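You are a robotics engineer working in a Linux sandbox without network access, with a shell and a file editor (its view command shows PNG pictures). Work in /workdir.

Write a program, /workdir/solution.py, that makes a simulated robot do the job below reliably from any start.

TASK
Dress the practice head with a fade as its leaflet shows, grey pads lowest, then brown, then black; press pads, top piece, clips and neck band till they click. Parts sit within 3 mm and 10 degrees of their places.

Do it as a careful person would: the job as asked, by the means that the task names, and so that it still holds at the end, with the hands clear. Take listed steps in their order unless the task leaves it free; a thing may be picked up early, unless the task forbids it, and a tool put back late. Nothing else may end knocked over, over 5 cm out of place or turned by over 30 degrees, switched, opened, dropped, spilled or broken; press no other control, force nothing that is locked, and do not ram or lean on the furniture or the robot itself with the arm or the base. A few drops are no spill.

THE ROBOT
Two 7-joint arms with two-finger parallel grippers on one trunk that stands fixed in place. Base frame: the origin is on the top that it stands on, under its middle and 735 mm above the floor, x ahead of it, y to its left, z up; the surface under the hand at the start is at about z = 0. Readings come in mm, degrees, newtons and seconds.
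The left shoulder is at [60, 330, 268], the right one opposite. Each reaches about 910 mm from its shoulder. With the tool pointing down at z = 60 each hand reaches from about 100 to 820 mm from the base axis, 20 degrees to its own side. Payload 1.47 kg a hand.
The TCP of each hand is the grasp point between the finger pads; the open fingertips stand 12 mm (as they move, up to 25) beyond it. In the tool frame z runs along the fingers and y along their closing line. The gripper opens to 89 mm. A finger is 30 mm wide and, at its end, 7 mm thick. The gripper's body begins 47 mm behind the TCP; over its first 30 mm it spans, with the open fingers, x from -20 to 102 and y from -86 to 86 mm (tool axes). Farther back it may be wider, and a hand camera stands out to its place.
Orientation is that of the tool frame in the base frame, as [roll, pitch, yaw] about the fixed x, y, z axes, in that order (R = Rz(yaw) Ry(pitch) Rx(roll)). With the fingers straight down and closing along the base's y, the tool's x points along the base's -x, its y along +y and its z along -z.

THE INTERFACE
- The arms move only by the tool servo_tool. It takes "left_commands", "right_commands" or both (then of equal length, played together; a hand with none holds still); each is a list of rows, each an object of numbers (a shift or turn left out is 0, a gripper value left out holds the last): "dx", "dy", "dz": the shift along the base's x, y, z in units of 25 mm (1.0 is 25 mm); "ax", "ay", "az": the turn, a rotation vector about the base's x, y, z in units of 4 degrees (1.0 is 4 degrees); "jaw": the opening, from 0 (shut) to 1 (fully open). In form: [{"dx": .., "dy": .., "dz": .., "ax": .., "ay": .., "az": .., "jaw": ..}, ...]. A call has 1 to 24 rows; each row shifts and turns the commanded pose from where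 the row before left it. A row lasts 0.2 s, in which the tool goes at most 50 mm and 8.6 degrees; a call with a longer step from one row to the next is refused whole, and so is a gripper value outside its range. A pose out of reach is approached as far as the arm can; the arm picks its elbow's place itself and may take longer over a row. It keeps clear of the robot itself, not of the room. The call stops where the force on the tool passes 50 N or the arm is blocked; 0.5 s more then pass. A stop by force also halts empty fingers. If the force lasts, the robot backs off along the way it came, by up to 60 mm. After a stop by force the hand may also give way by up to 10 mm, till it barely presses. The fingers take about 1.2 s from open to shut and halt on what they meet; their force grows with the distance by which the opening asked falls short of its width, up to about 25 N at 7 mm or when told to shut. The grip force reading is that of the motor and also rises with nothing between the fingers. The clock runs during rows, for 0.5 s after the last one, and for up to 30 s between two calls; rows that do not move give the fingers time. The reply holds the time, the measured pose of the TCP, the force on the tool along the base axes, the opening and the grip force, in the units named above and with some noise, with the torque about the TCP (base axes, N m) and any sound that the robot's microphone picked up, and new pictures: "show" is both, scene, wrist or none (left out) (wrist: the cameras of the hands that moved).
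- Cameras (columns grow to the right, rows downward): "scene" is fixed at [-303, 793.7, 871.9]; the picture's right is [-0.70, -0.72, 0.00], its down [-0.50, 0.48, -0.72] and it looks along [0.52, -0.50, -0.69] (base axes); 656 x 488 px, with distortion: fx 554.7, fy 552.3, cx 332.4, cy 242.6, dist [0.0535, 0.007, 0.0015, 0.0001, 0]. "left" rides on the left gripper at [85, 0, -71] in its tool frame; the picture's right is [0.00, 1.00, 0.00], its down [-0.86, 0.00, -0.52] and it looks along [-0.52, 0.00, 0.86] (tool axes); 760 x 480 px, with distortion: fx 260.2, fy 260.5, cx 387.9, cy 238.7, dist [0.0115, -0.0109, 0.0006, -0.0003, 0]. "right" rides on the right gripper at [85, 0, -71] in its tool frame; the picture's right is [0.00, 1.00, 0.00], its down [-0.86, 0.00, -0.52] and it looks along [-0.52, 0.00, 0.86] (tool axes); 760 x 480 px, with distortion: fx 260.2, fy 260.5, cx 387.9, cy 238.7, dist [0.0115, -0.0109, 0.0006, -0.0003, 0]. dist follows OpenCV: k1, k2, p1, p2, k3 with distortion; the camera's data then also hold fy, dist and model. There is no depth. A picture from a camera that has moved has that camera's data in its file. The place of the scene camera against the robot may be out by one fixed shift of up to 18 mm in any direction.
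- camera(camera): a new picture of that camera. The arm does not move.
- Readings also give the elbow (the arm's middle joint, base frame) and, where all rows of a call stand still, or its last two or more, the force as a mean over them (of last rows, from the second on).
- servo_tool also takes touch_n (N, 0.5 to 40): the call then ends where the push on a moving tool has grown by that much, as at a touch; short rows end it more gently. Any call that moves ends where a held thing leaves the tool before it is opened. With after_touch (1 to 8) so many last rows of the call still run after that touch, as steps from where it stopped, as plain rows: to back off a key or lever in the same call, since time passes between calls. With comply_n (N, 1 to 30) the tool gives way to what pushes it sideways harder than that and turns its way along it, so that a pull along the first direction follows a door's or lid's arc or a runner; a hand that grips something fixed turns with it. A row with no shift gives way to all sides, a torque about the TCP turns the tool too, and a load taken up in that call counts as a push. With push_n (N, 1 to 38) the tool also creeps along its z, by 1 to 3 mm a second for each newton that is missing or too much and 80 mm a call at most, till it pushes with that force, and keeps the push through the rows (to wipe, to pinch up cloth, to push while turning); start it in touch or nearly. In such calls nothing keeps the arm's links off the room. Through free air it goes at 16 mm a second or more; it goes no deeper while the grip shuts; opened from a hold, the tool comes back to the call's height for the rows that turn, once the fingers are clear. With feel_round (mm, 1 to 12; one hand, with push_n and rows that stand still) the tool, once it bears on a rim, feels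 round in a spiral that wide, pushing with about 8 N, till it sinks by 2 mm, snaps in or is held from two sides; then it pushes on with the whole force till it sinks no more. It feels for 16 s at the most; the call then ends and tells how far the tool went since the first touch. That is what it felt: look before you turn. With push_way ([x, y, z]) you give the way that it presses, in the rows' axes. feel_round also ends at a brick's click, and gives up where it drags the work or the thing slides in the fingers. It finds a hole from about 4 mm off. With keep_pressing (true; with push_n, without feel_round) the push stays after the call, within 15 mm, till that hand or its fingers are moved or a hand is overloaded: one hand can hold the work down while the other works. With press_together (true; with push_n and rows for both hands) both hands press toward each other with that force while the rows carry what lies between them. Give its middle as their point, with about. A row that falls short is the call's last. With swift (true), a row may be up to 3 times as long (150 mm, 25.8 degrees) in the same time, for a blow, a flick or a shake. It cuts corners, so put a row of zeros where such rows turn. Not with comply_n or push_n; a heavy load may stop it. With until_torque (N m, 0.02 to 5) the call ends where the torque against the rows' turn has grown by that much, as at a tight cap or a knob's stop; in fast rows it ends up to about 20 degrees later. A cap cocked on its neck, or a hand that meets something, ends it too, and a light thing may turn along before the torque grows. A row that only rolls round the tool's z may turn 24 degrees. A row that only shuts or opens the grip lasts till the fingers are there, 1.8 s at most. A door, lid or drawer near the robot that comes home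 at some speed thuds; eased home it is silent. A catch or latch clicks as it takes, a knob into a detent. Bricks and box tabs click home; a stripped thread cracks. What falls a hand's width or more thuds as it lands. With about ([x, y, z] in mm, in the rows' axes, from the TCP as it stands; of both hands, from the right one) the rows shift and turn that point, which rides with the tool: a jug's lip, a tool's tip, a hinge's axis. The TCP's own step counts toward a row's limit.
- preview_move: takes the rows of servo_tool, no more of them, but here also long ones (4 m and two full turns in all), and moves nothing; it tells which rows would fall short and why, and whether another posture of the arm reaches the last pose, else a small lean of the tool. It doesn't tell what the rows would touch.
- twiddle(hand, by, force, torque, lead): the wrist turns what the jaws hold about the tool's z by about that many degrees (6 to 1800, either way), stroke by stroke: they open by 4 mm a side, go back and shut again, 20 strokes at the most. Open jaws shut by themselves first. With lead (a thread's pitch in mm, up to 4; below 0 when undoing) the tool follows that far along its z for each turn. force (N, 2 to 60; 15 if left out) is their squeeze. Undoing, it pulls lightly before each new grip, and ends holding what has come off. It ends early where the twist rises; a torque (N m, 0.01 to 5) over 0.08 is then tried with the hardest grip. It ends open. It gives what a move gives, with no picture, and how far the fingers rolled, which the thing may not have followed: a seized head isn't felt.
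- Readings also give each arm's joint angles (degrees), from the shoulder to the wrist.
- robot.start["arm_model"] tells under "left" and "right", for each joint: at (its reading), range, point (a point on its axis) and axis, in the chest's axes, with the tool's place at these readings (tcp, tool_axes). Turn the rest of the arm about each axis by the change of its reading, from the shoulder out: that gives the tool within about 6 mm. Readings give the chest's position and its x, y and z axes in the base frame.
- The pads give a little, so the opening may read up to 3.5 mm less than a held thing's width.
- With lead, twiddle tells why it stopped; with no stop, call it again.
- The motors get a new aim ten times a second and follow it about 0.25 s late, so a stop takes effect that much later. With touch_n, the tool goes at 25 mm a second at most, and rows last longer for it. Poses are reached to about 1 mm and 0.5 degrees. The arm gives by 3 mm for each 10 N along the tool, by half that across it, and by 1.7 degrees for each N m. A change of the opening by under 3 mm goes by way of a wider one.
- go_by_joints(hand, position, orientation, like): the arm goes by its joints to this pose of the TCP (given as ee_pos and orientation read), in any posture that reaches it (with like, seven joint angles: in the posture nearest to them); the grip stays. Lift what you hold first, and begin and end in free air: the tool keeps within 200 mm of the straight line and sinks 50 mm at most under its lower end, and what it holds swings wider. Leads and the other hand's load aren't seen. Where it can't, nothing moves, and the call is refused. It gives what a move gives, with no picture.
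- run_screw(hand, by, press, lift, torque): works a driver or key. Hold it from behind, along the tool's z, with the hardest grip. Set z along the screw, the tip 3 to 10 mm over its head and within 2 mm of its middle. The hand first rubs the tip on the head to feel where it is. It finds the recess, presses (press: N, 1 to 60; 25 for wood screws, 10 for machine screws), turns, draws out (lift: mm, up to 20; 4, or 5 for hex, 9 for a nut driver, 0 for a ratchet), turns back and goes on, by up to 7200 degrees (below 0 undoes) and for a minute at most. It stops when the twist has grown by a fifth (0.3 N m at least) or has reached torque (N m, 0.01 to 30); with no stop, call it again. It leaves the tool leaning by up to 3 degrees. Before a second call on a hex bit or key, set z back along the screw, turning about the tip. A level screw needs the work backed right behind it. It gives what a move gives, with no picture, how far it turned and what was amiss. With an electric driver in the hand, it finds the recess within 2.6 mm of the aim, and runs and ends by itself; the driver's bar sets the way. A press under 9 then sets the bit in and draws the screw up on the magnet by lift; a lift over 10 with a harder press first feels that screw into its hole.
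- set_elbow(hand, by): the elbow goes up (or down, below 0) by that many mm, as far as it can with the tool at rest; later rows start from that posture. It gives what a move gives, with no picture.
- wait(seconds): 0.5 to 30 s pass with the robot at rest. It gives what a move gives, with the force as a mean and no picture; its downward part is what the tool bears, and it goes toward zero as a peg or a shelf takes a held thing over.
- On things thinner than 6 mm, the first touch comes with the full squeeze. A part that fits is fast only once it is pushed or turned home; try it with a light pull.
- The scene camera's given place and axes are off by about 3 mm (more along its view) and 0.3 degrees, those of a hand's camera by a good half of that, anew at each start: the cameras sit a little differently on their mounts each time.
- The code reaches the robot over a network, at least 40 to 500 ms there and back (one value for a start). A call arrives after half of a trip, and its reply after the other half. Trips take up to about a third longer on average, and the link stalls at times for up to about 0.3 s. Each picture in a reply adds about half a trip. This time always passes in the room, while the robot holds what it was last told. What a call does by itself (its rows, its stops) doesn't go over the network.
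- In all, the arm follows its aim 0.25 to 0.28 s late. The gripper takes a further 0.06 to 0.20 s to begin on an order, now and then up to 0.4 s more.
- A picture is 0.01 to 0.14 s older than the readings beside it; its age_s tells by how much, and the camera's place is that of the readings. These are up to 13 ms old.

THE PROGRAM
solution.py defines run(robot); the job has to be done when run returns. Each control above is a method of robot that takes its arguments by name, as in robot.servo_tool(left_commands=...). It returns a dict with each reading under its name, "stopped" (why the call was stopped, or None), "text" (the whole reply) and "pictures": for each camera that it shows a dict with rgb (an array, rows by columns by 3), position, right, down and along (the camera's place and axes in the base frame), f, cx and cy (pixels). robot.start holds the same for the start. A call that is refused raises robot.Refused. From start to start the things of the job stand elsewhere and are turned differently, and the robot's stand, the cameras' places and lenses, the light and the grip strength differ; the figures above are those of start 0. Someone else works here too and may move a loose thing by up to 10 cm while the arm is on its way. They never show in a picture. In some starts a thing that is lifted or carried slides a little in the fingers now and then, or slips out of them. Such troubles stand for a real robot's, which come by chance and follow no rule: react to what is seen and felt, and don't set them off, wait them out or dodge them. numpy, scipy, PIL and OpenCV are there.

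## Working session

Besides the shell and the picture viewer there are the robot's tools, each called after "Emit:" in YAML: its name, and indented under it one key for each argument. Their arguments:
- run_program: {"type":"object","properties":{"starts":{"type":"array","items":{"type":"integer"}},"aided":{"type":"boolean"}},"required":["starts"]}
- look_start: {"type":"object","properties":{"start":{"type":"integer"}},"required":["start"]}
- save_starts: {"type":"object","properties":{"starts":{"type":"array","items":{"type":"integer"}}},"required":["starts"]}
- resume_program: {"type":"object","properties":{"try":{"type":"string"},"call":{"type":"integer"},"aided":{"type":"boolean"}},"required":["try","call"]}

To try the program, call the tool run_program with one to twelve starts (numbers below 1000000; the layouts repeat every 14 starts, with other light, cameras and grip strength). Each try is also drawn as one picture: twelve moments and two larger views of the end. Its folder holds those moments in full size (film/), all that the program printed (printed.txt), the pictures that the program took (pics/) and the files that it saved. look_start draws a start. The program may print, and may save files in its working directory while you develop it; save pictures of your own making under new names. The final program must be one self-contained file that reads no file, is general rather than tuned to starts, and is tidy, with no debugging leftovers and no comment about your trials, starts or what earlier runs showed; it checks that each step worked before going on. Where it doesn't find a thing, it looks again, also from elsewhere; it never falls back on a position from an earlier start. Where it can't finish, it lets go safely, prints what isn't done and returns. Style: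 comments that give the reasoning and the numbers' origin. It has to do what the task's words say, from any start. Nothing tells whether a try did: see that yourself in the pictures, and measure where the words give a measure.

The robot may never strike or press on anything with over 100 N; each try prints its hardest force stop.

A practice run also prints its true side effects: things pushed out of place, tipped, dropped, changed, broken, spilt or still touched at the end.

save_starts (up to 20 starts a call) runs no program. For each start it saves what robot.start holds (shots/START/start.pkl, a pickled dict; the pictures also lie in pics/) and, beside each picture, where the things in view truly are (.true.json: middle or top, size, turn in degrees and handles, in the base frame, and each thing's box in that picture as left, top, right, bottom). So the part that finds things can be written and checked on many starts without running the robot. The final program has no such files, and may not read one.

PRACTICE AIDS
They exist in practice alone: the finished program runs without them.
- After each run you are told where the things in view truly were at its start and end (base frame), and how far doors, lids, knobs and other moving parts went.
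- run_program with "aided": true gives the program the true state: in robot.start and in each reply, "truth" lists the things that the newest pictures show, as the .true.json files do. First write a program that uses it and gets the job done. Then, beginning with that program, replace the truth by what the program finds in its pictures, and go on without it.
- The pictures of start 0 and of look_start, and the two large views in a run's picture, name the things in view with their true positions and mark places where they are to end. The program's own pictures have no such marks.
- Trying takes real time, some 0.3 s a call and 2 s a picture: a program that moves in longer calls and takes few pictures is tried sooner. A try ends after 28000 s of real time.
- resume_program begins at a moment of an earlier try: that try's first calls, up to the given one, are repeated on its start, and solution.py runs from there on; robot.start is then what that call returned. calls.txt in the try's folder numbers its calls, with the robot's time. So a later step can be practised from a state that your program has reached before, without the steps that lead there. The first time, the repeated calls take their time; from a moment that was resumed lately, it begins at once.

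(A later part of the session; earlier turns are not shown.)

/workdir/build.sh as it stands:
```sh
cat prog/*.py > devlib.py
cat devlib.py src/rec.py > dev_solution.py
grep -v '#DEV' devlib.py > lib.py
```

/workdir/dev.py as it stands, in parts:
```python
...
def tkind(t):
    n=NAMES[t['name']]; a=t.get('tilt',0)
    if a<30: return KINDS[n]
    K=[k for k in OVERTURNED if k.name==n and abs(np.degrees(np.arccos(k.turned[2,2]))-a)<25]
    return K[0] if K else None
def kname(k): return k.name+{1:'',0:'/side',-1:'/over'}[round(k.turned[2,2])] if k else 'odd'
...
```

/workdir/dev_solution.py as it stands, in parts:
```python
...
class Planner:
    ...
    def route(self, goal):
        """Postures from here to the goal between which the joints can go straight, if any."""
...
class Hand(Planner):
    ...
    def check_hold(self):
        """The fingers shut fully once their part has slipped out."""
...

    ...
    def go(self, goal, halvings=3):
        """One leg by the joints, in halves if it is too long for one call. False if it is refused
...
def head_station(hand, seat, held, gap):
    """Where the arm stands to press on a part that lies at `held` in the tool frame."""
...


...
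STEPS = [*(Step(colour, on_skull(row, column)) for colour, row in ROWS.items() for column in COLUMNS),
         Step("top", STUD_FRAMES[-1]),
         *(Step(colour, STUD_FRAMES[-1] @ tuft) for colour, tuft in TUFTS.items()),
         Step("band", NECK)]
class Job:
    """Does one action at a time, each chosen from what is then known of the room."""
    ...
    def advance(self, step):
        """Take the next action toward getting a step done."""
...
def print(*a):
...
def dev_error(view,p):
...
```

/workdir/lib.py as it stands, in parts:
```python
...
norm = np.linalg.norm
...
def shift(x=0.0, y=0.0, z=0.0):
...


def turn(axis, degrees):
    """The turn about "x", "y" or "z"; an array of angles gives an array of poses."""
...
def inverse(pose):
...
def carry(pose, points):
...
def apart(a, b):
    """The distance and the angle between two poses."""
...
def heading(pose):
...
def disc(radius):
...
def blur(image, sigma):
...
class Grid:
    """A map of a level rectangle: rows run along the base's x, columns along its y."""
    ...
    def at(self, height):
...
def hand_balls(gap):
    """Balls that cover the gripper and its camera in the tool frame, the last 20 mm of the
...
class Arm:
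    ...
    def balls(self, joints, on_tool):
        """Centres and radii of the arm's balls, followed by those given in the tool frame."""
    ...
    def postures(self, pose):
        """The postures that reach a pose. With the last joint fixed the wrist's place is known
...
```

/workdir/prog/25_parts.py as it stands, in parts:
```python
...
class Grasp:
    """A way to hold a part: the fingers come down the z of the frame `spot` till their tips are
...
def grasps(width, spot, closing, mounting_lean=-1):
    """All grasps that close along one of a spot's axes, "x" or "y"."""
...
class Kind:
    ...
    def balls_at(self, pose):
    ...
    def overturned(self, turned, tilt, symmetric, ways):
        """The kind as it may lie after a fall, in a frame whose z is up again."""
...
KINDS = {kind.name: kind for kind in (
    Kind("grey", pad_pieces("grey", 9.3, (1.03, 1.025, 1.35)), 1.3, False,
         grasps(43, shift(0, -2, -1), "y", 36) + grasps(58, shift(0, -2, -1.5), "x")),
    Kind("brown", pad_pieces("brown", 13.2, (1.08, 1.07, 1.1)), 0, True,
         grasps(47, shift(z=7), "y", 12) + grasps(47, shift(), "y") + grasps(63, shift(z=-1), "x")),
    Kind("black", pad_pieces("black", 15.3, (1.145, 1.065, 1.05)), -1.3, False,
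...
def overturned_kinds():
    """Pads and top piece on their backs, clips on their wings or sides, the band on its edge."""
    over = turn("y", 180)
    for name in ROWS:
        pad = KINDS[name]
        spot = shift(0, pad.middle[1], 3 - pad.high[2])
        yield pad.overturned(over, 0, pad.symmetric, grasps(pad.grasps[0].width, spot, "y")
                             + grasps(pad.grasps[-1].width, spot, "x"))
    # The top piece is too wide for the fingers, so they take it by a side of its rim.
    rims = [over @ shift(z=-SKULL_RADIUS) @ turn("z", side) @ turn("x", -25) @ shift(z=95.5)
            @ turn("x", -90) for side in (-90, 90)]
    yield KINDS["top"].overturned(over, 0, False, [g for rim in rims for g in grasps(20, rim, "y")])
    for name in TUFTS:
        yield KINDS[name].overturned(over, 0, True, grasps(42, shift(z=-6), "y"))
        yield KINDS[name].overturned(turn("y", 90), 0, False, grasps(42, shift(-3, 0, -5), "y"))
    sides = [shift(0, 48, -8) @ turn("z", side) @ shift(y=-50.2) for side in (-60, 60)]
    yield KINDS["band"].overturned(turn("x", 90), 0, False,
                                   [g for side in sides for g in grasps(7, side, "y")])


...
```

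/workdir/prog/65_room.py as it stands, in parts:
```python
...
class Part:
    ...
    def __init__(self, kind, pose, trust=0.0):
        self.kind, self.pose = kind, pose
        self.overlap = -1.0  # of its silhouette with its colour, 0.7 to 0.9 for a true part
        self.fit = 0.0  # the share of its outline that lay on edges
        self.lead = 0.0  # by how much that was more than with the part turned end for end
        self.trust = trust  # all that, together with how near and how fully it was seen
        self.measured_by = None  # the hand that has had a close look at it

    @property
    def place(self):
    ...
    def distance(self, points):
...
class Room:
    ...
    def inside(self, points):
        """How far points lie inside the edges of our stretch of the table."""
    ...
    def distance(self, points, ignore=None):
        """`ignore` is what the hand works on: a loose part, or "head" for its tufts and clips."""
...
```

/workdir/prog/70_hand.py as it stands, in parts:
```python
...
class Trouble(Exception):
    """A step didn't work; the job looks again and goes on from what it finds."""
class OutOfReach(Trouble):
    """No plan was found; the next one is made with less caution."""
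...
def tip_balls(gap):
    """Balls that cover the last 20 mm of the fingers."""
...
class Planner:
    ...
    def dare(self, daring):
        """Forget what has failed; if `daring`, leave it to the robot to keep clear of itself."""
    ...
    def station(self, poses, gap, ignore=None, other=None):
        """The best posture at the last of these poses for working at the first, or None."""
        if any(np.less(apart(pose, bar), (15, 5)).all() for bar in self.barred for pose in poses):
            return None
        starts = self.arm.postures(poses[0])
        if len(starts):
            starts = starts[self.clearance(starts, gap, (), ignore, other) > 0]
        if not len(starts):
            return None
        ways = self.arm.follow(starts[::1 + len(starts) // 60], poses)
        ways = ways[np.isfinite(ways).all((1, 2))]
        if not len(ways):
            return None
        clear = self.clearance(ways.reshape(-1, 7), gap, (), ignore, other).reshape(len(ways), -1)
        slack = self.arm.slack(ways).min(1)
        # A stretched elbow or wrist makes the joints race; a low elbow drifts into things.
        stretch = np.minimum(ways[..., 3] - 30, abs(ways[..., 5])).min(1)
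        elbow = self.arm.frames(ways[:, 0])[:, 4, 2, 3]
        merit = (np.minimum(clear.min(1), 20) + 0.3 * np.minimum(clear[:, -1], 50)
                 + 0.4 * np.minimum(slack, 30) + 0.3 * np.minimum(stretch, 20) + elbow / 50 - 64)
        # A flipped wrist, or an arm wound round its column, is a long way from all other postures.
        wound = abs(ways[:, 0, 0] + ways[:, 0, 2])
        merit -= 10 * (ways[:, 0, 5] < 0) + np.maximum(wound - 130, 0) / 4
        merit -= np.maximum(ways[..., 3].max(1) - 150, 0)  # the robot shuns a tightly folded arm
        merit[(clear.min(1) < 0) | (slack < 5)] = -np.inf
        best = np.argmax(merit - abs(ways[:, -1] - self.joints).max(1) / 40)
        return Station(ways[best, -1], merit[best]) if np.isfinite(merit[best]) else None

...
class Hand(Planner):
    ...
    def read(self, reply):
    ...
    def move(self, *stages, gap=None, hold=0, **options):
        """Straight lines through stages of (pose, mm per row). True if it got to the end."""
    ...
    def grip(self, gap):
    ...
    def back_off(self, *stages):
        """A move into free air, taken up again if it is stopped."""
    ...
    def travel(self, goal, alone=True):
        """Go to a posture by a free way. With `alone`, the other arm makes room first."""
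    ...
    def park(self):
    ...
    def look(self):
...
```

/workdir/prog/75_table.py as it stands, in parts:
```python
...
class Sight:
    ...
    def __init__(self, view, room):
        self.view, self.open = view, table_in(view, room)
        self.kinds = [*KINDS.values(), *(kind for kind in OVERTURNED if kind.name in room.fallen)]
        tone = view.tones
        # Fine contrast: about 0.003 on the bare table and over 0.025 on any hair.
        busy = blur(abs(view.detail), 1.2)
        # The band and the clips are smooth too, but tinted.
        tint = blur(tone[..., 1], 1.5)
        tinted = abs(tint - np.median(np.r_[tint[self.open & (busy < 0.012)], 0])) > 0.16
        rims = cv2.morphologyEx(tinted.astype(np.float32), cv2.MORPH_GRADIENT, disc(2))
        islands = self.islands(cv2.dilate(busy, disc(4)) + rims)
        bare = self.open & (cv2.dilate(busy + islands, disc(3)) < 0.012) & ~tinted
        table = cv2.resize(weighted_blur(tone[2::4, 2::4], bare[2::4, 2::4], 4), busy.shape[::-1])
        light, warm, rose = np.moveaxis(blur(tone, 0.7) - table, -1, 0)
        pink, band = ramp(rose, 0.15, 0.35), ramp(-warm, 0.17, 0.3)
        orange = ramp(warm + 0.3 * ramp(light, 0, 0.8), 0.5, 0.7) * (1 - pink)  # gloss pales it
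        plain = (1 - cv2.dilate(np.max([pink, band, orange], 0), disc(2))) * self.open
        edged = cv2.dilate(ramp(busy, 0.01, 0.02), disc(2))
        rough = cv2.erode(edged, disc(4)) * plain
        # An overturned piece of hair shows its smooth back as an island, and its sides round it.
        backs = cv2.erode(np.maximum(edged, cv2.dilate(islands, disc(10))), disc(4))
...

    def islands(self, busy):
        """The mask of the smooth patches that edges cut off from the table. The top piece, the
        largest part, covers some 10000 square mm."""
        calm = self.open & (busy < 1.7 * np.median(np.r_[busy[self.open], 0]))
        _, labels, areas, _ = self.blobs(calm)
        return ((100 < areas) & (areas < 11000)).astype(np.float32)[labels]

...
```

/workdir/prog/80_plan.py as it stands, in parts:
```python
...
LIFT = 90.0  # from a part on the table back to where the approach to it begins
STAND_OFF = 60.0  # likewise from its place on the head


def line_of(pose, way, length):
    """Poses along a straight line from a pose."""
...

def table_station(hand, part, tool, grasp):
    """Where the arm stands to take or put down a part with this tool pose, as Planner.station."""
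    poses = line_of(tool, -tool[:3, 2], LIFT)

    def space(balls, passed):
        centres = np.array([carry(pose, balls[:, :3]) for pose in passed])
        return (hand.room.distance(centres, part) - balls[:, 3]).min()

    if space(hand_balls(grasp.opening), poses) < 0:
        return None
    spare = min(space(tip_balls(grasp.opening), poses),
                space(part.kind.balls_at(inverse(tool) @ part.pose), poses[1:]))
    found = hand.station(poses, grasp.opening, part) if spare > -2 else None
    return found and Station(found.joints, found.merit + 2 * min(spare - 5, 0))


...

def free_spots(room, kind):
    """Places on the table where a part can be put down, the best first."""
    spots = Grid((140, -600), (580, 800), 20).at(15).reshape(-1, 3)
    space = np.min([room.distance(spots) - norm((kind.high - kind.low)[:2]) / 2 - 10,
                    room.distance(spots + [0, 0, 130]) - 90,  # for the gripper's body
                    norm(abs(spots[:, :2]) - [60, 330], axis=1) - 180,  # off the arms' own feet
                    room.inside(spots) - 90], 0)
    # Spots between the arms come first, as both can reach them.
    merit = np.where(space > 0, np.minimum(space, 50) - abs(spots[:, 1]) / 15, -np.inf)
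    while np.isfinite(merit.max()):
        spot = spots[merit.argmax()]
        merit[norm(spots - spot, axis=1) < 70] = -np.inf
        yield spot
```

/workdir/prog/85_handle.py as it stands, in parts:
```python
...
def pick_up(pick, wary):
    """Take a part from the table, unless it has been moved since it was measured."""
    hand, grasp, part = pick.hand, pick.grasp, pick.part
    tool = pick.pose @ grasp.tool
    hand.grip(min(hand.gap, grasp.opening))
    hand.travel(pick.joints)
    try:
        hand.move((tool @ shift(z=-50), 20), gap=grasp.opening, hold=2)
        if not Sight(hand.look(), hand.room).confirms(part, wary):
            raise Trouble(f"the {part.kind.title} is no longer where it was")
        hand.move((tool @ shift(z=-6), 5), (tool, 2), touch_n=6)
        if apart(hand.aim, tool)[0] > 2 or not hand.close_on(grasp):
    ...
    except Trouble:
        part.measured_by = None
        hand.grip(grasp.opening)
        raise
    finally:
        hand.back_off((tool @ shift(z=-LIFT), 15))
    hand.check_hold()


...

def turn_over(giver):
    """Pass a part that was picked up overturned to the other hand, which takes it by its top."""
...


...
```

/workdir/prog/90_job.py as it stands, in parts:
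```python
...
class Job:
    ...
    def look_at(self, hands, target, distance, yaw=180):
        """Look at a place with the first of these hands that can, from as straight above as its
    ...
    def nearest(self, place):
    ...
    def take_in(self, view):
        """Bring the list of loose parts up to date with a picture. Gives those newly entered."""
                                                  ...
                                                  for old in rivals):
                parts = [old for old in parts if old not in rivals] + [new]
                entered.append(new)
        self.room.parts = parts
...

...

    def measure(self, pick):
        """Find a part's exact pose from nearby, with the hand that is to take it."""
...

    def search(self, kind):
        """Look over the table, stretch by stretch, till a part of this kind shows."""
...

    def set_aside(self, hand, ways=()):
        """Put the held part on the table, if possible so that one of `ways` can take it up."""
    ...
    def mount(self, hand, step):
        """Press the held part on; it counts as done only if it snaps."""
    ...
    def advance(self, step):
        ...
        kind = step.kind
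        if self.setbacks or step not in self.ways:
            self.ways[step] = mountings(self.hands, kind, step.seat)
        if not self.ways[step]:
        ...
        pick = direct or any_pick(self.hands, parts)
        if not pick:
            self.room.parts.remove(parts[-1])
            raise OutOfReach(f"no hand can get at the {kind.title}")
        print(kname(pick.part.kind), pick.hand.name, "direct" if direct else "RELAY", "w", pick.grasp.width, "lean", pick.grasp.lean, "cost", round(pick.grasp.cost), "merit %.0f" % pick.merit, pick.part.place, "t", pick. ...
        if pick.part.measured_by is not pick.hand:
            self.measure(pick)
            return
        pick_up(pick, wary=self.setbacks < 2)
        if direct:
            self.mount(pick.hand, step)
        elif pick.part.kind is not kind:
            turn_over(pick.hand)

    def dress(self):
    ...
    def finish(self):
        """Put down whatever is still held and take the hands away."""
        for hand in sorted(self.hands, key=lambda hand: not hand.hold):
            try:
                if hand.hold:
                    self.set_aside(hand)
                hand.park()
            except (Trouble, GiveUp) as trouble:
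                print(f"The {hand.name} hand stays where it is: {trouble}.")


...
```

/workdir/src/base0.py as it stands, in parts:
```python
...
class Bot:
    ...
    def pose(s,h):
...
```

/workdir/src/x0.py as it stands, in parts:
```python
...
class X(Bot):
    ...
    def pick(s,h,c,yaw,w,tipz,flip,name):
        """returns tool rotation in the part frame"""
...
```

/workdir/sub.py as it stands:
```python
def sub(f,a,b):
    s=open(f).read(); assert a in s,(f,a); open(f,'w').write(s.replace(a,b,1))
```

```bash
cd /workdir && python - <<'E'
from sub import sub
sub('prog/75_table.py','''        islands = self.islands(cv2.dilate(busy, disc(4)) + rims)
''','''        grain = busy * np.exp(blur(tone[..., 0], 1.2))  # in grey levels, it is even in the dark
        islands = self.islands(cv2.dilate(grain, disc(4)) + 255 * rims)
''')
sub('prog/75_table.py','''    def islands(self, busy):''','''    def islands(self, grain):''')
sub('prog/75_table.py','''(busy < 1.7 * np.median(np.r_[busy[self.open], 0]))''','''(grain < 1.7 * np.median(np.r_[grain[self.open], 0]))''')
sub('prog/25_parts.py','''    # The top piece is too wide for the fingers, so they take it by a side of its rim.
''','''    # The top piece rests on its tufts and its front. It is too wide for the fingers, so they take
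    # it by a side of its rim.
''')
sub('prog/25_parts.py','''    yield KINDS["top"].overturned(over, 0, False, [g for rim in rims for g in grasps(20, rim, "y")])''','''    yield KINDS["top"].overturned(over, -38, False,
                                  [grasp for rim in rims for grasp in grasps(20, rim, "y")])''')
sub('prog/25_parts.py','''[g for side in sides for g in grasps(7, side, "y")]''','''[grasp for side in sides for grasp in grasps(7, side, "y")]''')
sub('prog/70_hand.py','''        elbow = self.arm.frames(ways[:, 0])[:, 4, 2, 3]
''','''        elbow, wrist = self.arm.frames(ways[:, 0])[:, 4:6, 2, 3].T
''')
sub('prog/70_hand.py','''        # A flipped wrist, or an arm wound round its column, is a long way from all other postures.
        wound = abs(ways[:, 0, 0] + ways[:, 0, 2])
        merit -= 10 * (ways[:, 0, 5] < 0) + np.maximum(wound - 130, 0) / 4
''','''        # A flipped wrist, an arm wound round its column or one that lies on its side is a long way
        # from all other postures.
        wound = abs(ways[:, 0, 0] + ways[:, 0, 2])
        merit -= (10 * (ways[:, 0, 5] < 0) + np.maximum(wound - 130, 0) / 4
                  + np.maximum(wrist - elbow - 70, 0) / 5)
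''')
sub('prog/65_room.py','''        self.measured_by = None  # the hand that has had a close look at it
''','''        self.measured_by = None  # the hand that has had a close look at it
        self.failures = 0  # how often it couldn't be made out or taken where it lies
''')
s=open('prog/80_plan.py').read()
i=s.index('def free_spots')
s=s[:i]+'''def free_space(room, kind, spots, ignore=None):
    """How much room there is to spare for a part of this kind and a hand, at each spot."""
    return np.min([room.distance(spots, ignore) - norm((kind.high - kind.low)[:2]) / 2 - 10,
                   room.distance(spots + [0, 0, 130], ignore) - 90,  # for the gripper's body
                   norm(abs(spots[:, :2]) - [60, 330], axis=1) - 180,  # off the arms' own feet
                   room.inside(spots) - 90], 0)


def free_spots(room, kind):
    """Places on the table where a part can be put down, the best first."""
    spots = Grid((140, -600), (580, 800), 20).at(15).reshape(-1, 3)
    space = free_space(room, kind, spots)
    # Spots between the arms come first, as both can reach them.
    merit = np.where(space > 0, np.minimum(space, 50) - abs(spots[:, 1]) / 15, -np.inf)
    while np.isfinite(merit.max()):
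        spot = spots[merit.argmax()]
        merit[norm(spots - spot, axis=1) < 70] = -np.inf
        yield spot


def sweep(hands, part):
    """How shut fingers can push a part toward more room: the hand, its posture above the part,
    and its tool poses before and after the push."""
    room, frames = hands[0].room, turn("z", np.arange(0, 360, 20))
    space = free_space(room, part.kind, part.place + SHOVE * frames[:, :3, 1], part)
    for frame in frames[np.argsort(-space)[:12]]:
        way = frame[:3, 1]
        behind = ((part.pieces - part.place) @ way).min() - 15
        spot = shift(*part.place[:2], 3) @ frame @ shift(y=behind)
        for lean, yaw, hand in itertools.product((0, 30, -30, 50, 65), (0, 180), hands):
            first = Grasp(0, spot, yaw, lean).tool
            poses = line_of(first, way, SHOVE + 8)[::-1] + line_of(first, -first[:3, 2], LIFT)
            station = space_for(tip_balls(0), poses, room, part) > 0 and hand.station(poses, 0, part)
            if station:
                return hand, station.joints, first, poses[0]
    raise OutOfReach(f"no hand can push the {part.kind.title} into the open")
'''
open('prog/80_plan.py','w').write(s)
sub('prog/80_plan.py','''STAND_OFF = 60.0  # likewise from its place on the head
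''','''STAND_OFF = 60.0  # likewise from its place on the head
SHOVE = 65.0  # a push by a pad's length frees a part from whatever it leans on
''')
sub('prog/80_plan.py','''def table_station(''','''def space_for(balls, poses, room, part):
    """How near balls on the tool come to anything but this part, as it passes these poses."""
    centres = np.array([carry(pose, balls[:, :3]) for pose in poses])
    return (room.distance(centres, part) - balls[:, 3]).min()


def table_station(''')
sub('prog/80_plan.py','''    poses = line_of(tool, -tool[:3, 2], LIFT)

    def space(balls, passed):
        centres = np.array([carry(pose, balls[:, :3]) for pose in passed])
        return (hand.room.distance(centres, part) - balls[:, 3]).min()

    if space(hand_balls(grasp.opening), poses) < 0:
        return None
    spare = min(space(tip_balls(grasp.opening), poses),
                space(part.kind.balls_at(inverse(tool) @ part.pose), poses[1:]))
''','''    poses, room = line_of(tool, -tool[:3, 2], LIFT), hand.room
    if space_for(hand_balls(grasp.opening), poses, room, part) < 0:
        return None
    spare = min(space_for(tip_balls(grasp.opening), poses, room, part),
                space_for(part.kind.balls_at(inverse(tool) @ part.pose), poses[1:], room, part))
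''')
sub('prog/85_handle.py','''        part.measured_by = None
        hand.grip(grasp.opening)
''','''        part.measured_by = None
        part.failures += 1
        hand.grip(grasp.opening)
''')
sub('prog/85_handle.py','''def turn_over(giver):''','''def shove(hands, part):
    """Push a part that leans on something, or lies where no grasp fits, into the open."""
    part.failures, part.measured_by = 0, None
    hand, joints, first, last = sweep(hands, part)
    hand.grip(0)
    hand.travel(joints)
    hand.move((first @ shift(z=-50), 15))
    if hand.move((first, 4), touch_n=5):
        hand.move((last, 5), touch_n=8)
        part.pose = shift(*(hand.pose - first)[:2, 3]) @ part.pose
        hand.back_off((first, 10))
    hand.back_off((first @ shift(z=-LIFT), 15))


def turn_over(giver):''')
s=open('prog/90_job.py').read()
i=s.index('    def measure(self'); j=s.index('    def search(self')
s=s[:i]+'''    def measure(self, sought, pick):
        """Find a part's exact pose from nearby, with the hand that is to take it if there is one."""
        title, yaw = sought.kind.title, 180 + 70 * self.setbacks  # each time from another side
        if not pick:
            view = self.look_at(self.nearest(sought.place), sought.place, 200, yaw)
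        elif not (view := self.look_at([pick.hand], sought.place, 200,
                                       yaw + heading(pick.pose @ pick.grasp.tool))):
            pick.hand.travel(pick.joints)
            view = pick.hand.look()
        self.room.parts.remove(sought)
        for part in self.take_in(view) if view else ():
            if part.kind.name == sought.kind.name and norm(part.place - sought.place) < 60:
                print("  seen", kname(part.kind), part.place, "%.0f ov %.2f fit %.2f lead %.2f" % (heading(part.pose), part.overlap, part.fit, part.lead), "moved %.0f %.0f" % apart(part.pose, sought.pose), dev_error(view, part), view.tag)  #DEV
                part.failures = sought.failures
                if pick and part.overlap > 0.6 and part.lead > 0.05:
                    part.measured_by = pick.hand
                    return
                part.failures += 1
        if not pick:
            raise OutOfReach(f"no hand can get at the {title}")
        raise Trouble(f"the {title} didn't show clearly where it was expected")

'''+s[j:]
open('prog/90_job.py','w').write(s)
sub('prog/90_job.py','''        if not pick:
            self.room.parts.remove(parts[-1])
            raise OutOfReach(f"no hand can get at the {kind.title}")
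        print(kname''','''        part = pick.part if pick else parts[-1]
        if pick: print(kname''')
sub('prog/90_job.py','''        if pick.part.measured_by is not pick.hand:
            self.measure(pick)
            return
        pick_up(pick, wary=self.setbacks < 2)
        if direct:
            self.mount(pick.hand, step)
        elif pick.part.kind is not kind:
            turn_over(pick.hand)
''','''        if part.failures > 2:
            print("  SHOVE", kname(part.kind), part.place)  #DEV
            shove(self.hands, part)
        elif not pick or part.measured_by is not pick.hand:
            self.measure(part, pick)
        else:
            pick_up(pick, wary=not part.failures)
            if direct:
                self.mount(pick.hand, step)
            elif part.kind is not kind:
                turn_over(pick.hand)
''')
sub('prog/90_job.py','''        if self.setbacks or step not in self.ways:
''','''        if self.setbacks > 1:  # something may have knocked it over
            self.room.fallen.setdefault(kind.name, self.room.head[:3, 3])
        if self.setbacks or step not in self.ways:
''')
sub('prog/90_job.py','''        for hand in sorted(self.hands, key=lambda hand: not hand.hold):
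            try:
                if hand.hold:
                    self.set_aside(hand)
                hand.park()
            except (Trouble, GiveUp) as trouble:
                print(f"The {hand.name} hand stays where it is: {trouble}.")
''','''        for hand in 3 * sorted(self.hands, key=lambda hand: not hand.hold):
            try:
                if hand.hold:
                    self.set_aside(hand)
                hand.park()
            except Trouble as trouble:
                print(f"Setback: {trouble}.")
                self.dare(True)
''')
sub('prog/90_job.py','''                parts = [old for old in parts if old not in rivals] + [new]
''','''                new.failures = max((old.failures for old in rivals), default=0)
                parts = [old for old in parts if old not in rivals] + [new]
''')
E
sh build.sh; python - <<'E'
import re
s=open('/workdir/dev.py').read()
s=s.replace("abs(np.degrees(np.arccos(k.turned[2,2]))-a)<25","abs(np.degrees(np.arccos((k.lying@k.turned)[2,2].clip(-1,1)))-a)<25")
open('/workdir/dev.py','w').write(s)
E
python mk_over.py >/dev/null; python t_over.py
```

```text
grey/over 24 22 22 0.74
black/over 23 17 17 0.6
brown/over 10 9 9 0.77
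top/over 28 18 18 0.56
```

View /workdir/v/a.jpg

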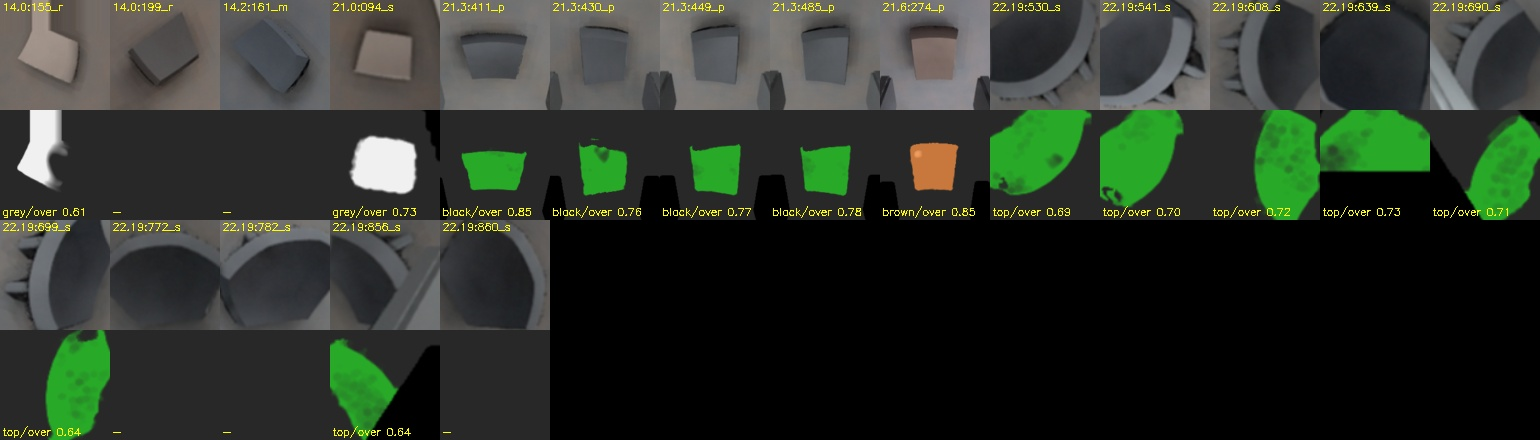

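```bash
cd /workdir && python - <<'E'
from sub import sub
sub('prog/75_table.py','''        rims = cv2.morphologyEx(tinted.astype(np.float32), cv2.MORPH_GRADIENT, disc(2))
        grain = busy * np.exp(blur(tone[..., 0], 1.2))  # in grey levels, it is even in the dark
        islands = self.islands(cv2.dilate(grain, disc(4)) + 255 * rims)
''','''        islands = self.islands(busy)
''')
sub('prog/75_table.py','''    def islands(self, grain):''','''    def islands(self, busy):''')
sub('prog/75_table.py','''        calm = self.open & (grain < 1.7 * np.median(np.r_[grain[self.open], 0]))
''','''        tone = blur(self.view.tones, 1.5)
        grain = busy * np.exp(tone[..., 0])  # in grey levels it is the same in light and dark
        edges = ((grain > 1.9 * np.median(np.r_[grain[self.open], 0]))
                 | (norm(np.gradient(tone, axis=(0, 1)), axis=(0, 3)) > 0.03))
        calm = self.open & (cv2.dilate(edges.astype(np.uint8), disc(4)) == 0)
''')
E
for a in "1.9 0.03" "2.3 0.03" "2.3 0.022" "2.3 0.04"; do set -- $a; sed -i "s/grain > [0-9.]* \*/grain > $1 */; s/axis=(0, 3)) > [0-9.]*))/axis=(0, 3)) > $2))/" prog/75_table.py; sh build.sh; echo $a $(python t_over.py); done
```

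```text
1.9 0.03 grey/over 24 19 18 0.62 black/over 23 18 18 0.65 brown/over 10 7 7 0.59 top/over 28 23 23 0.71
2.3 0.03 grey/over 24 21 21 0.71 black/over 23 18 18 0.65 brown/over 10 9 9 0.77 top/over 28 23 23 0.71
2.3 0.022 grey/over 24 21 21 0.71 black/over 23 18 18 0.65 brown/over 10 9 9 0.77 top/over 28 22 22 0.67
2.3 0.04 grey/over 24 21 21 0.71 black/over 23 16 16 0.57 brown/over 10 9 9 0.77 top/over 28 22 22 0.68
```

```bash
cd /workdir && for a in "3.0 0.03" "2.5 0.03"; do set -- $a; sed -i "s/grain > [0-9.]* \*/grain > $1 */; s/axis=(0, 3)) > [0-9.]*))/axis=(0, 3)) > $2))/" prog/75_table.py; sh build.sh; echo $a $(python t_over.py); done
```

```text
3.0 0.03 grey/over 24 22 22 0.75 black/over 23 18 18 0.64 brown/over 10 9 9 0.77 top/over 28 23 23 0.71
2.5 0.03 grey/over 24 22 22 0.74 black/over 23 19 19 0.68 brown/over 10 9 9 0.77 top/over 28 23 23 0.71
```

View /workdir/v/a.jpg

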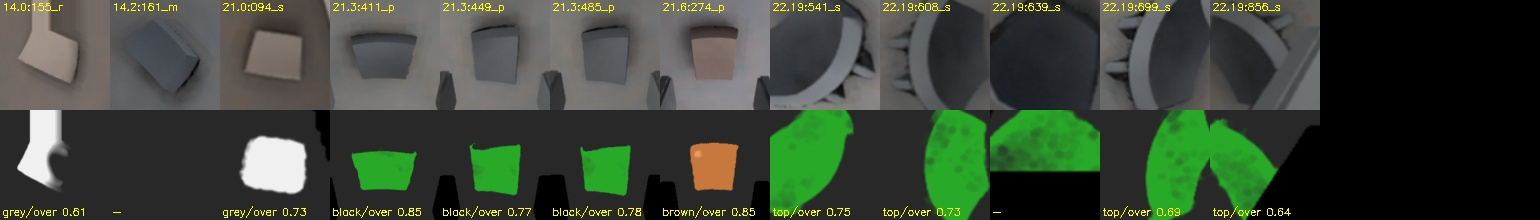

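```bash
cd /workdir && python t_all.py "measure|search" 20.10 20.12 18.4 18.8 18.9 18.13 2>&1 | tail -1
cat > src/drop2.py <<'E'

RNG=np.random.default_rng(); COUNT=collections.Counter()
class Next(Exception): pass
def mount(self,hand,step):
    COUNT[step]+=1; self.setbacks=0; self.dare(False)
    if COUNT[step]>PLAN[step.kind.name]:
        self.set_aside(hand); raise Next
    stops=hand.route(head_station(hand,step.seat,hand.hold.pose,hand.gap).joints)
    hand.go(hand.joints+(stops[0]-hand.joints)*RNG.uniform(0,.4))
    print('  drop',hand.hold.kind.title,'at',hand.pose[:3,3].round(),'tilt %.0f'%np.degrees(np.arccos((hand.pose@hand.hold.pose)[2,2])))
    hand.grip(hand.gap+12); hand.grip(0); hand.check_hold()
def dress(self):
    for name in PLAN:
        step=[s for s in STEPS if s.kind.name==name][0]; self.setbacks=0
        for _ in range(60):
            try: self.advance(step)
            except Next: print('The',name,'ok'); break
            except Trouble as trouble:
                print(("  " if 'slipped' in str(trouble) else "")+f"Setback: {trouble}."); self.setbacks+=1
                if isinstance(trouble,OutOfReach): self.dare(True)
                if self.setbacks>7: print('The',name,'FAILED'); break
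Job.mount=mount; Job.dress=dress
PLAN=dict(band=3,top=2,black=2,grey=2,pink=2)
E
cat dev_solution.py src/drop2.py > solution.py
```

```text
[(('band', True), 21), (('black', False), 12), (('black', True), 80), (('brown', False), 1), (('brown', True), 45), (('grey', False), 3), (('grey', True), 27), (('grey/over', False), 2), (('orange', True), 20), (('orange/over', False), 1), (('pink', True), 19), (('pink/over', False), 1), (('top', True), 25)] 1.6235558362764733
```

Emit:
run_program:
  starts: [16,22]
  aided: true

```text
start 16: the program ran to its end; ended at 1236 s after 591 calls; force stops 0; side effects: head upper0 on the floor; picture: runs/023_start16/film.png
truly, at the start (base frame, mm): stubble pad middle [85.0, 159.0, 7.0], turned 25.0 degrees; stubble pad middle [388.0, 425.0, 7.0], turned -44.0 degrees; stubble pad middle [411.0, -175.0, 7.0], turned -101.0 degrees; short hair pad middle [112.0, 470.0, 10.0], turned 63.0 degrees; short hair pad middle [230.0, 154.0, 10.0], turned -83.0 degrees; short hair pad middle [140.0, 23.0, 10.0], turned -76.0 degrees; long hair pad middle [268.0, 335.0, 11.0], turned -82.0 degrees; long hair pad middle [319.0, 167.0, 11.0], turned -101.0 degrees; long hair pad middle [167.0, -196.0, 11.0], turned -89.0 degrees; top hair piece middle [458.0, 232.0, 24.0], turned -86.0 degrees; orange claw clip middle [502.0, 107.0, 15.0], turned 158.0 degrees; pink claw clip middle [372.0, -72.0, 15.0], turned -48.0 degrees; neck band middle [440.0, -287.0, 28.0], turned -50.0 degrees
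truly, at the end (base frame, mm): stubble pad middle [299.0, 280.0, 7.0], turned -135.0 degrees; stubble pad middle [438.0, 364.0, 20.0], turned -50.0 degrees; stubble pad middle [380.0, -240.0, 7.0], turned -45.0 degrees; short hair pad middle [230.0, 154.0, 10.0], turned -83.0 degrees; short hair pad middle [140.0, 23.0, 10.0], turned -76.0 degrees; long hair pad middle [561.0, 218.0, 11.0], turned 137.0 degrees; long hair pad middle [257.0, -173.0, 12.0], turned -27.0 degrees; top hair piece middle [270.0, -316.0, 22.0], turned -87.0 degrees; orange claw clip middle [538.0, 6.0, 15.0], turned -3.0 degrees; pink claw clip middle [180.0, -121.0, 15.0], turned 90.0 degrees; neck band middle [488.0, -143.0, 28.0], turned -127.0 degrees
Setback: the neck band is no longer where it was.
Setback: the fingers didn't get hold of the neck band.
Setback: the fingers didn't get hold of the neck band.
Setback: the neck band is no longer where it was.
Setback: the fingers didn't get hold of the neck band.
Setback: the fingers didn't get hold of the neck band.
Setback: the neck band is no longer where it was.
Setback: the top piece didn't show clearly where it was expected.
Setback: the top piece is no longer where it was.
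Setback: the top piece didn't show clearly where it was expected.
Setback: the top piece didn't show clearly where it was expected.
Setback: the top piece is no longer where it was.
Setback: the other hand didn't get hold of the top piece.
Setback: the top piece touched something above the table.
Setback: the grey pad touched something above the table.
Setback: the fingers didn't get hold of the pink clip.
Setback: the fingers didn't get hold of the pink clip.
Setback: the hands can't meet to turn the pink clip over.
Not put on: grey pad, grey pad, grey pad, brown pad, brown pad, brown pad, black pad, black pad, black pad, top piece, orange clip, pink clip, neck band.

start 22: the program ran to its end; ended at 1269 s after 608 calls; force stops 0; side effects: none; picture: runs/023_start22/film.png
truly, at the start (base frame, mm): stubble pad middle [154.0, 46.0, 7.0], turned 153.0 degrees; stubble pad middle [401.0, 378.0, 7.0], turned -163.0 degrees; stubble pad middle [325.0, -454.0, 7.0], turned -23.0 degrees; short hair pad middle [116.0, 213.0, 10.0], turned -151.0 degrees; short hair pad middle [358.0, 65.0, 10.0], turned -110.0 degrees; short hair pad middle [285.0, -310.0, 10.0], turned 155.0 degrees; long hair pad middle [278.0, 217.0, 11.0], turned -80.0 degrees; long hair pad middle [360.0, 201.0, 11.0], turned -90.0 degrees; long hair pad middle [197.0, -196.0, 11.0], turned -58.0 degrees; top hair piece middle [488.0, 196.0, 24.0], turned -56.0 degrees; orange claw clip middle [435.0, -400.0, 15.0], turned -147.0 degrees; pink claw clip middle [75.0, -224.0, 15.0], turned 134.0 degrees; neck band middle [319.0, -194.0, 28.0], turned 168.0 degrees
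truly, at the end (base frame, mm): stubble pad middle [161.0, 96.0, 8.0], turned -47.0 degrees; stubble pad middle [300.0, 280.0, 7.0], turned -90.0 degrees; stubble pad middle [322.0, -467.0, 7.0], turned 124.0 degrees; short hair pad middle [116.0, 213.0, 10.0], turned -151.0 degrees; short hair pad middle [285.0, -310.0, 10.0], turned 155.0 degrees; long hair pad middle [197.0, -196.0, 11.0], turned -58.0 degrees; top hair piece middle [500.0, 281.0, 24.0], turned 0.0 degrees; orange claw clip middle [435.0, -400.0, 15.0], turned -147.0 degrees; pink claw clip middle [50.0, -191.0, 21.0], turned -135.0 degrees; neck band middle [601.0, 173.0, 28.0], turned 55.0 degrees
Setback: the fingers didn't get hold of the neck band.
Setback: the fingers didn't get hold of the neck band.
Setback: the fingers didn't get hold of the neck band.
Setback: the fingers didn't get hold of the neck band.
Setback: the fingers didn't get hold of the neck band.
Setback: the fingers didn't get hold of the neck band.
Setback: the neck band is no longer where it was.
Setback: the top piece didn't show clearly where it was expected.
Setback: the top piece didn't show clearly where it was expected.
Setback: the top piece touched something above the table.
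Setback: the top piece didn't show clearly where it was expected.
Setback: the top piece touched something above the table.
Setback: the grey pad touched something above the table.
Setback: the pink clip didn't show clearly where it was expected.
Setback: the pink clip didn't show clearly where it was expected.
Setback: the pink clip didn't show clearly where it was expected.
Setback: the pink clip didn't show clearly where it was expected.
Setback: the pink clip didn't show clearly where it was expected.
Setback: the pink clip didn't show clearly where it was expected.
Setback: the pink clip didn't show clearly where it was expected.
Not put on: grey pad, grey pad, grey pad, brown pad, brown pad, brown pad, black pad, black pad, black pad, top piece, orange clip, pink clip, neck band.
```

```bash
cd /workdir && cat > tr2.sh <<'E'
for d in "$@"; do echo "== $d"; grep -v "^    push\|release\|felt a touch\|_[a-z]* stops so far: [0-9]*$\|^   home\|REFUSED\|POSTURE\|lost at\|slipped out\|heard: thud$\|^left\|^right\|^head\|touch.*row's line" runs/$d/trace.txt | sed 's/ t [0-9.]* call / #/; s/  */ /g; s/Setback: /!/; s/ (array.*//; s/ cost [0-9]*//' | cut -c1-130 | awk '{if ($0 ~ /^ seen/) {prev=""; print} else {if (prev!="") print prev; prev=$0}} END{print prev}'; done
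E
sh tr2.sh 023_start16 | head -150
```

```text
== 023_start16
 seen band [ 439.9 -287. 28.3] 130 ov 0.92 fit 0.79 lead 1.00 moved 2 0 ERR [0. 0.1] 180 027_measure
band right direct w 26 lean 0 merit -9 [ 439.9 -287. 28.3] #27
 drop neck band at [ 450. -273. 189.] tilt 3
 seen band [ 485.7 -217.5 28.3] 68 ov 0.73 fit 0.51 lead 1.00 moved 22 8 ERR [15.9 -0.8] -180 046_measure
band right direct w 26 lean 0 merit -10 [ 485.7 -217.5 28.3] #46
 confirm [0.51, 0.13, 0.22, 11.64] 051_pick_up
!the neck band is no longer where it was.
 seen band [ 482.9 -218.2 28.3] 68 ov 0.72 fit 0.46 lead 1.00 moved 3 0 ERR [14.3 1.6] -180 057_measure
band right direct w 26 lean 0 merit -10 [ 482.9 -218.2 28.3] #57
 confirm [0.52, 0.13, 0.25, 21.41] 062_pick_up
 gap 0.0 26
 short 3.907985046680551e-14 gap 0.0
!the fingers didn't get hold of the neck band.
 seen band [ 470.6 -251.6 28.3] 69 ov 0.70 fit 0.55 lead 1.00 moved 36 1 ERR [-21.3 0.8] -179 069_measure
band right direct w 26 lean 0 merit -9 [ 470.6 -251.6 28.3] #69
 gap 0.0 26
 short 0.0 gap 0.0
!the fingers didn't get hold of the neck band.
band right direct w 26 lean 0 merit -18 [ 470.6 -251.6 28.3] #77
 SHOVE band [ 470.6 -251.6 28.3]
 seen band [ 479.8 -221.3 28.3] 70 ov 0.70 fit 0.32 lead 1.00 moved 32 1 ERR [-0.4 3.3] -178 094_measure
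band right direct w 26 lean 0 merit -10 [ 479.8 -221.3 28.3] #94
 confirm [0.64, 0.19, 0.24, 4.29] 099_pick_up
!the neck band is no longer where it was.
 seen band [ 482.9 -225.1 28.3] 69 ov 0.73 fit 0.53 lead 1.00 moved 5 1 ERR [-2.9 -1. ] -179 104_measure
band right direct w 26 lean 0 merit -10 [ 482.9 -225.1 28.3] #104
 confirm [0.64, 0.2, 0.36, 12.52] 108_pick_up
 gap 0.1 26
 short 1.4210854715202004e-14 gap 0.1
!the fingers didn't get hold of the neck band.
 seen band [ 493.2 -206.5 28.3] 68 ov 0.70 fit 0.37 lead 1.00 moved 21 1 ERR [18.2 -3.6] 180 115_measure
band right direct w 26 lean 0 merit -10 [ 493.2 -206.5 28.3] #115
 confirm [0.56, 0.09, 0.2, 8.67] 119_pick_up
 gap 0.1 26
 short 1.3313199021462006e-13 gap 0.1
!the fingers didn't get hold of the neck band.
band right direct w 26 lean 0 merit -18 [ 493.2 -206.5 28.3] #123
 SHOVE band [ 493.2 -206.5 28.3]
 seen band [ 479.5 -157.7 28.3] 52 ov 0.73 fit 0.46 lead 1.00 moved 24 16 ERR [-16.8 -2.4] 179 142_measure
band right direct w 26 lean 0 merit -10 [ 479.5 -157.7 28.3] #142
 confirm [0.6, 0.18, 0.23, 5.76] 146_pick_up
!the neck band is no longer where it was.
The band FAILED
 seen top [457.9 232.6 23.6] -86 ov 0.88 fit 0.60 lead 0.21 moved 1 1 ERR [-0.6 2.4] 0 155_measure
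top left direct w 50 lean -12 merit -38 [457.9 232.6 23.6] #155
 drop top piece at [499. 191. 228.] tilt 4
 seen top/over [385.4 185.2 22.2] -158 ov 0.87 fit 0.39 lead 0.23 moved 16 151 ERR [-2.1 4.9] -35 176_measure
top/over left RELAY w 20 lean -36 merit -35 [385.4 185.2 22.2] #176
!the top piece didn't show clearly where it was expected.
 seen top/over [385.5 186.5 22.2] -159 ov 0.87 fit 0.43 lead 0.27 moved 15 72 ERR [-2.7 3.9] -36 193_measure
top/over left RELAY w 20 lean -36 merit -27 [385.5 186.5 22.2] #193
 confirm [0.33, 0.17, 0.17, 1.05] 199_pick_up
!the top piece is no longer where it was.
top/over left RELAY w 20 lean 36 merit -35 [385.5 186.5 22.2] #201
!the top piece didn't show clearly where it was expected.
top/over left RELAY w 20 lean -12 merit -18 [376.4 184.2 22.2] #207
!the top piece didn't show clearly where it was expected.
 seen top/over [386.3 189.1 22.2] 46 ov 0.85 fit 0.30 lead 0.10 moved 24 160 ERR [6. 8.1] 169 217_measure
top/over left RELAY w 20 lean -12 merit -10 [386.3 189.1 22.2] #217
 confirm [0.35, 0.12, 0.08, 1.86] 221_pick_up
!the top piece is no longer where it was.
 seen top/over [385.9 187.2 22.2] -158 ov 0.83 fit 0.34 lead 0.15 moved 17 156 ERR [-3.3 3.6] -35 227_measure
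top/over left RELAY w 20 lean 36 merit -27 [385.9 187.2 22.2] #227
 meeting -10 50
 slid [ 5.7 1.5 -9. ] 0.17 0.14 6.54 34 242_turn_over
 gap 15.8 50
!the other hand didn't get hold of the top piece.
 aside -1.0 [550.8 220. 34.6 -29.7 29.7 -86.4]
 slid [ 0.6 -3. 0.2] 0.15 0.1 1.86 34 252_put_down
!the top piece touched something above the table.
The top FAILED
 aside -20.0 [ 290.8 -320. 34.6 -29.7 29.7 -86.4]
 slid [ 1.2 0.4 -9.4] 0.17 0.08 8.82 34 259_put_down
 seen black [ 166.2 -195.5 10.3] -90 ov 0.81 fit 0.68 lead 0.16 moved 2 1 ERR [-0.5 -0.6] -1 267_measure
black left direct w 48.5 lean 0 merit -16 [ 166.2 -195.5 10.3] #267
 drop black pad at [ 201. -175. 156.] tilt 8
 seen black [267.9 336. 10.3] -86 ov 0.81 fit 0.51 lead 0.09 moved 1 2 ERR [-1. 0.1] -4 283_measure
black left direct w 48.5 lean 0 merit -20 [267.9 336. 10.3] #283
 drop black pad at [534. 292. 245.] tilt 53
 seen black [312.3 164.6 10.3] -97 ov 0.83 fit 0.55 lead 0.32 moved 2 1 ERR [ 0.5 -0.4] -2 301_measure
black right RELAY w 48.5 lean -24 merit -26 [312.3 164.6 10.3] #301
 aside -19.0 [ 200. -138.1 4.2 -0. -2. 180. ]
 seen black [ 200.3 -140.4 10.3] 179 ov 0.79 fit 0.58 lead 0.20 moved 1 1 ERR [-0.3 -0.4] -3 326_measure
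black left direct w 48.5 lean 0 merit -5 [ 200.3 -140.4 10.3] #326
 aside -1.0 [561.3 221.3 4.2 -0.6 -1.5 135. ]
The black ok
 seen grey [388.7 425.6 7.6] -43 ov 0.82 fit 0.84 lead 0.19 moved 1 1 ERR [0.2 0.7] 1 346_measure
grey left direct w 43 lean -36 merit -39 [388.7 425.6 7.6] #346
 drop grey pad at [444. 365. 102.] tilt 6
 seen grey [ 411.2 -175. 7.6] -101 ov 0.86 fit 0.85 lead 0.28 moved 1 0 ERR [-0. 0.] 0 364_measure
grey right direct w 43 lean 36 merit -39 [ 411.2 -175. 7.6] #364
 drop grey pad at [ 413. -227. 119.] tilt 14
 seen grey [ 85.4 158.7 7.6] 25 ov 0.88 fit 0.87 lead 0.28 moved 2 0 ERR [ 0.2 -0.6] 0 381_measure
grey right direct w 43 lean 36 merit -52 [ 85.4 158.7 7.6] #381
 aside -1.0 [ 401.2 -198.8 4.2 1.2 -0.5 -45. ]
!the grey pad touched something above the table.
 aside -13.0 [ 301.2 278.8 4.2 0.6 -1.5 -135. ]
 seen grey [ 418.2 -230.3 7.6] -85 ov 0.90 fit 0.87 lead 0.30 moved 37 40 ERR [ 0.4 -0. ] -0 410_measure
grey right direct w 43 lean 36 merit -32 [ 418.2 -230.3 7.6] #410
 aside -1.0 [ 381.2 -238.8 4.2 1.2 -0.5 -45. ]
The grey ok
 seen pink [372.7 -71. 14.3] 132 ov 0.75 fit 0.93 lead 1.00 moved 1 0 ERR [ 0.3 -1.1] 180 432_measure
pink left direct w 17 lean -36 merit -38 [372.7 -71. 14.3] #432
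 drop pink clip at [ 342. -130. 234.] tilt 6
 seen pink [ 367.5 -125.5 14.3] 146 ov 0.74 fit 0.76 lead 1.00 moved 3 0 ERR [-1.5 -0.4] -180 453_measure
 seen pink [ 367. -123.7 14.3] 147 ov 0.75 fit 0.92 lead 1.00 moved 2 0 ERR [-0.2 -1.6] -179 461_measure
pink left direct w 17 lean -12 merit -12 [ 367. -123.7 14.3] #461
 drop pink clip at [ 357. -142. 125.] tilt 0
 seen pink/side [ 499.5 -258.4 8.4] 172 ov 0.81 fit 0.76 lead 0.52 moved 2 1 ERR [0.4 0.5] -9 485_measure
pink/side right RELAY w 42 lean 0 merit -19 [ 499.5 -258.4 8.4] #485
 short 7.659553384281697 gap 56.2
!the fingers didn't get hold of the pink clip.
 seen pink/side [ 499.2 -258.1 8.4] 171 ov 0.76 fit 0.77 lead 0.55 moved 0 1 ERR [0.8 0.2] -10 497_measure
pink/side right RELAY w 42 lean -12 merit -22 [ 499.2 -258.1 8.4] #497
 short 3.8580338532845957 gap 55.8
!the fingers didn't get hold of the pink clip.
 seen pink/side [ 499.7 -257.4 8.4] 171 ov 0.79 fit 0.79 lead 0.56 moved 1 1 ERR [ 0.4 -0.6] -10 511_measure
pink/side left RELAY w 42 lean 36 merit -26 [ 499.7 -257.4 8.4] #511
!the hands can't meet to turn the pink clip over.
 aside -1.0 [ 158.3 -120. 8.4 0. 0. 0. ]
 seen pink/side [ 160.3 -120.5 8.4] -1 ov 0.80 fit 0.80 lead 0.55 moved 1 1 ERR [1.3 0.5] 0 531_measure
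pink/side left RELAY w 42 lean 0 merit -0 [ 160.3 -120.5 8.4] #531
 meeting -18 17
 aside -21.0 [ 160. -120. 12.6 -0. -0. -90. ]
 seen pink [ 160.2 -119.1 14.3] 90 ov 0.68 fit 0.87 lead 1.00 moved 1 180 ERR [-0.1 -1.2] -0 574_measure
pink left direct w 17 lean -12 merit -11 [ 160.2 -119.1 14.3] #574
 aside -0.0 [ 180. -120. 12.6 -0. -0. -90. ]
The pink ok
Not put on: grey pad, grey pad, grey pad, brown pad, brown pad, brown pad, black pad, black pad, black pad, top piece, orange clip
```

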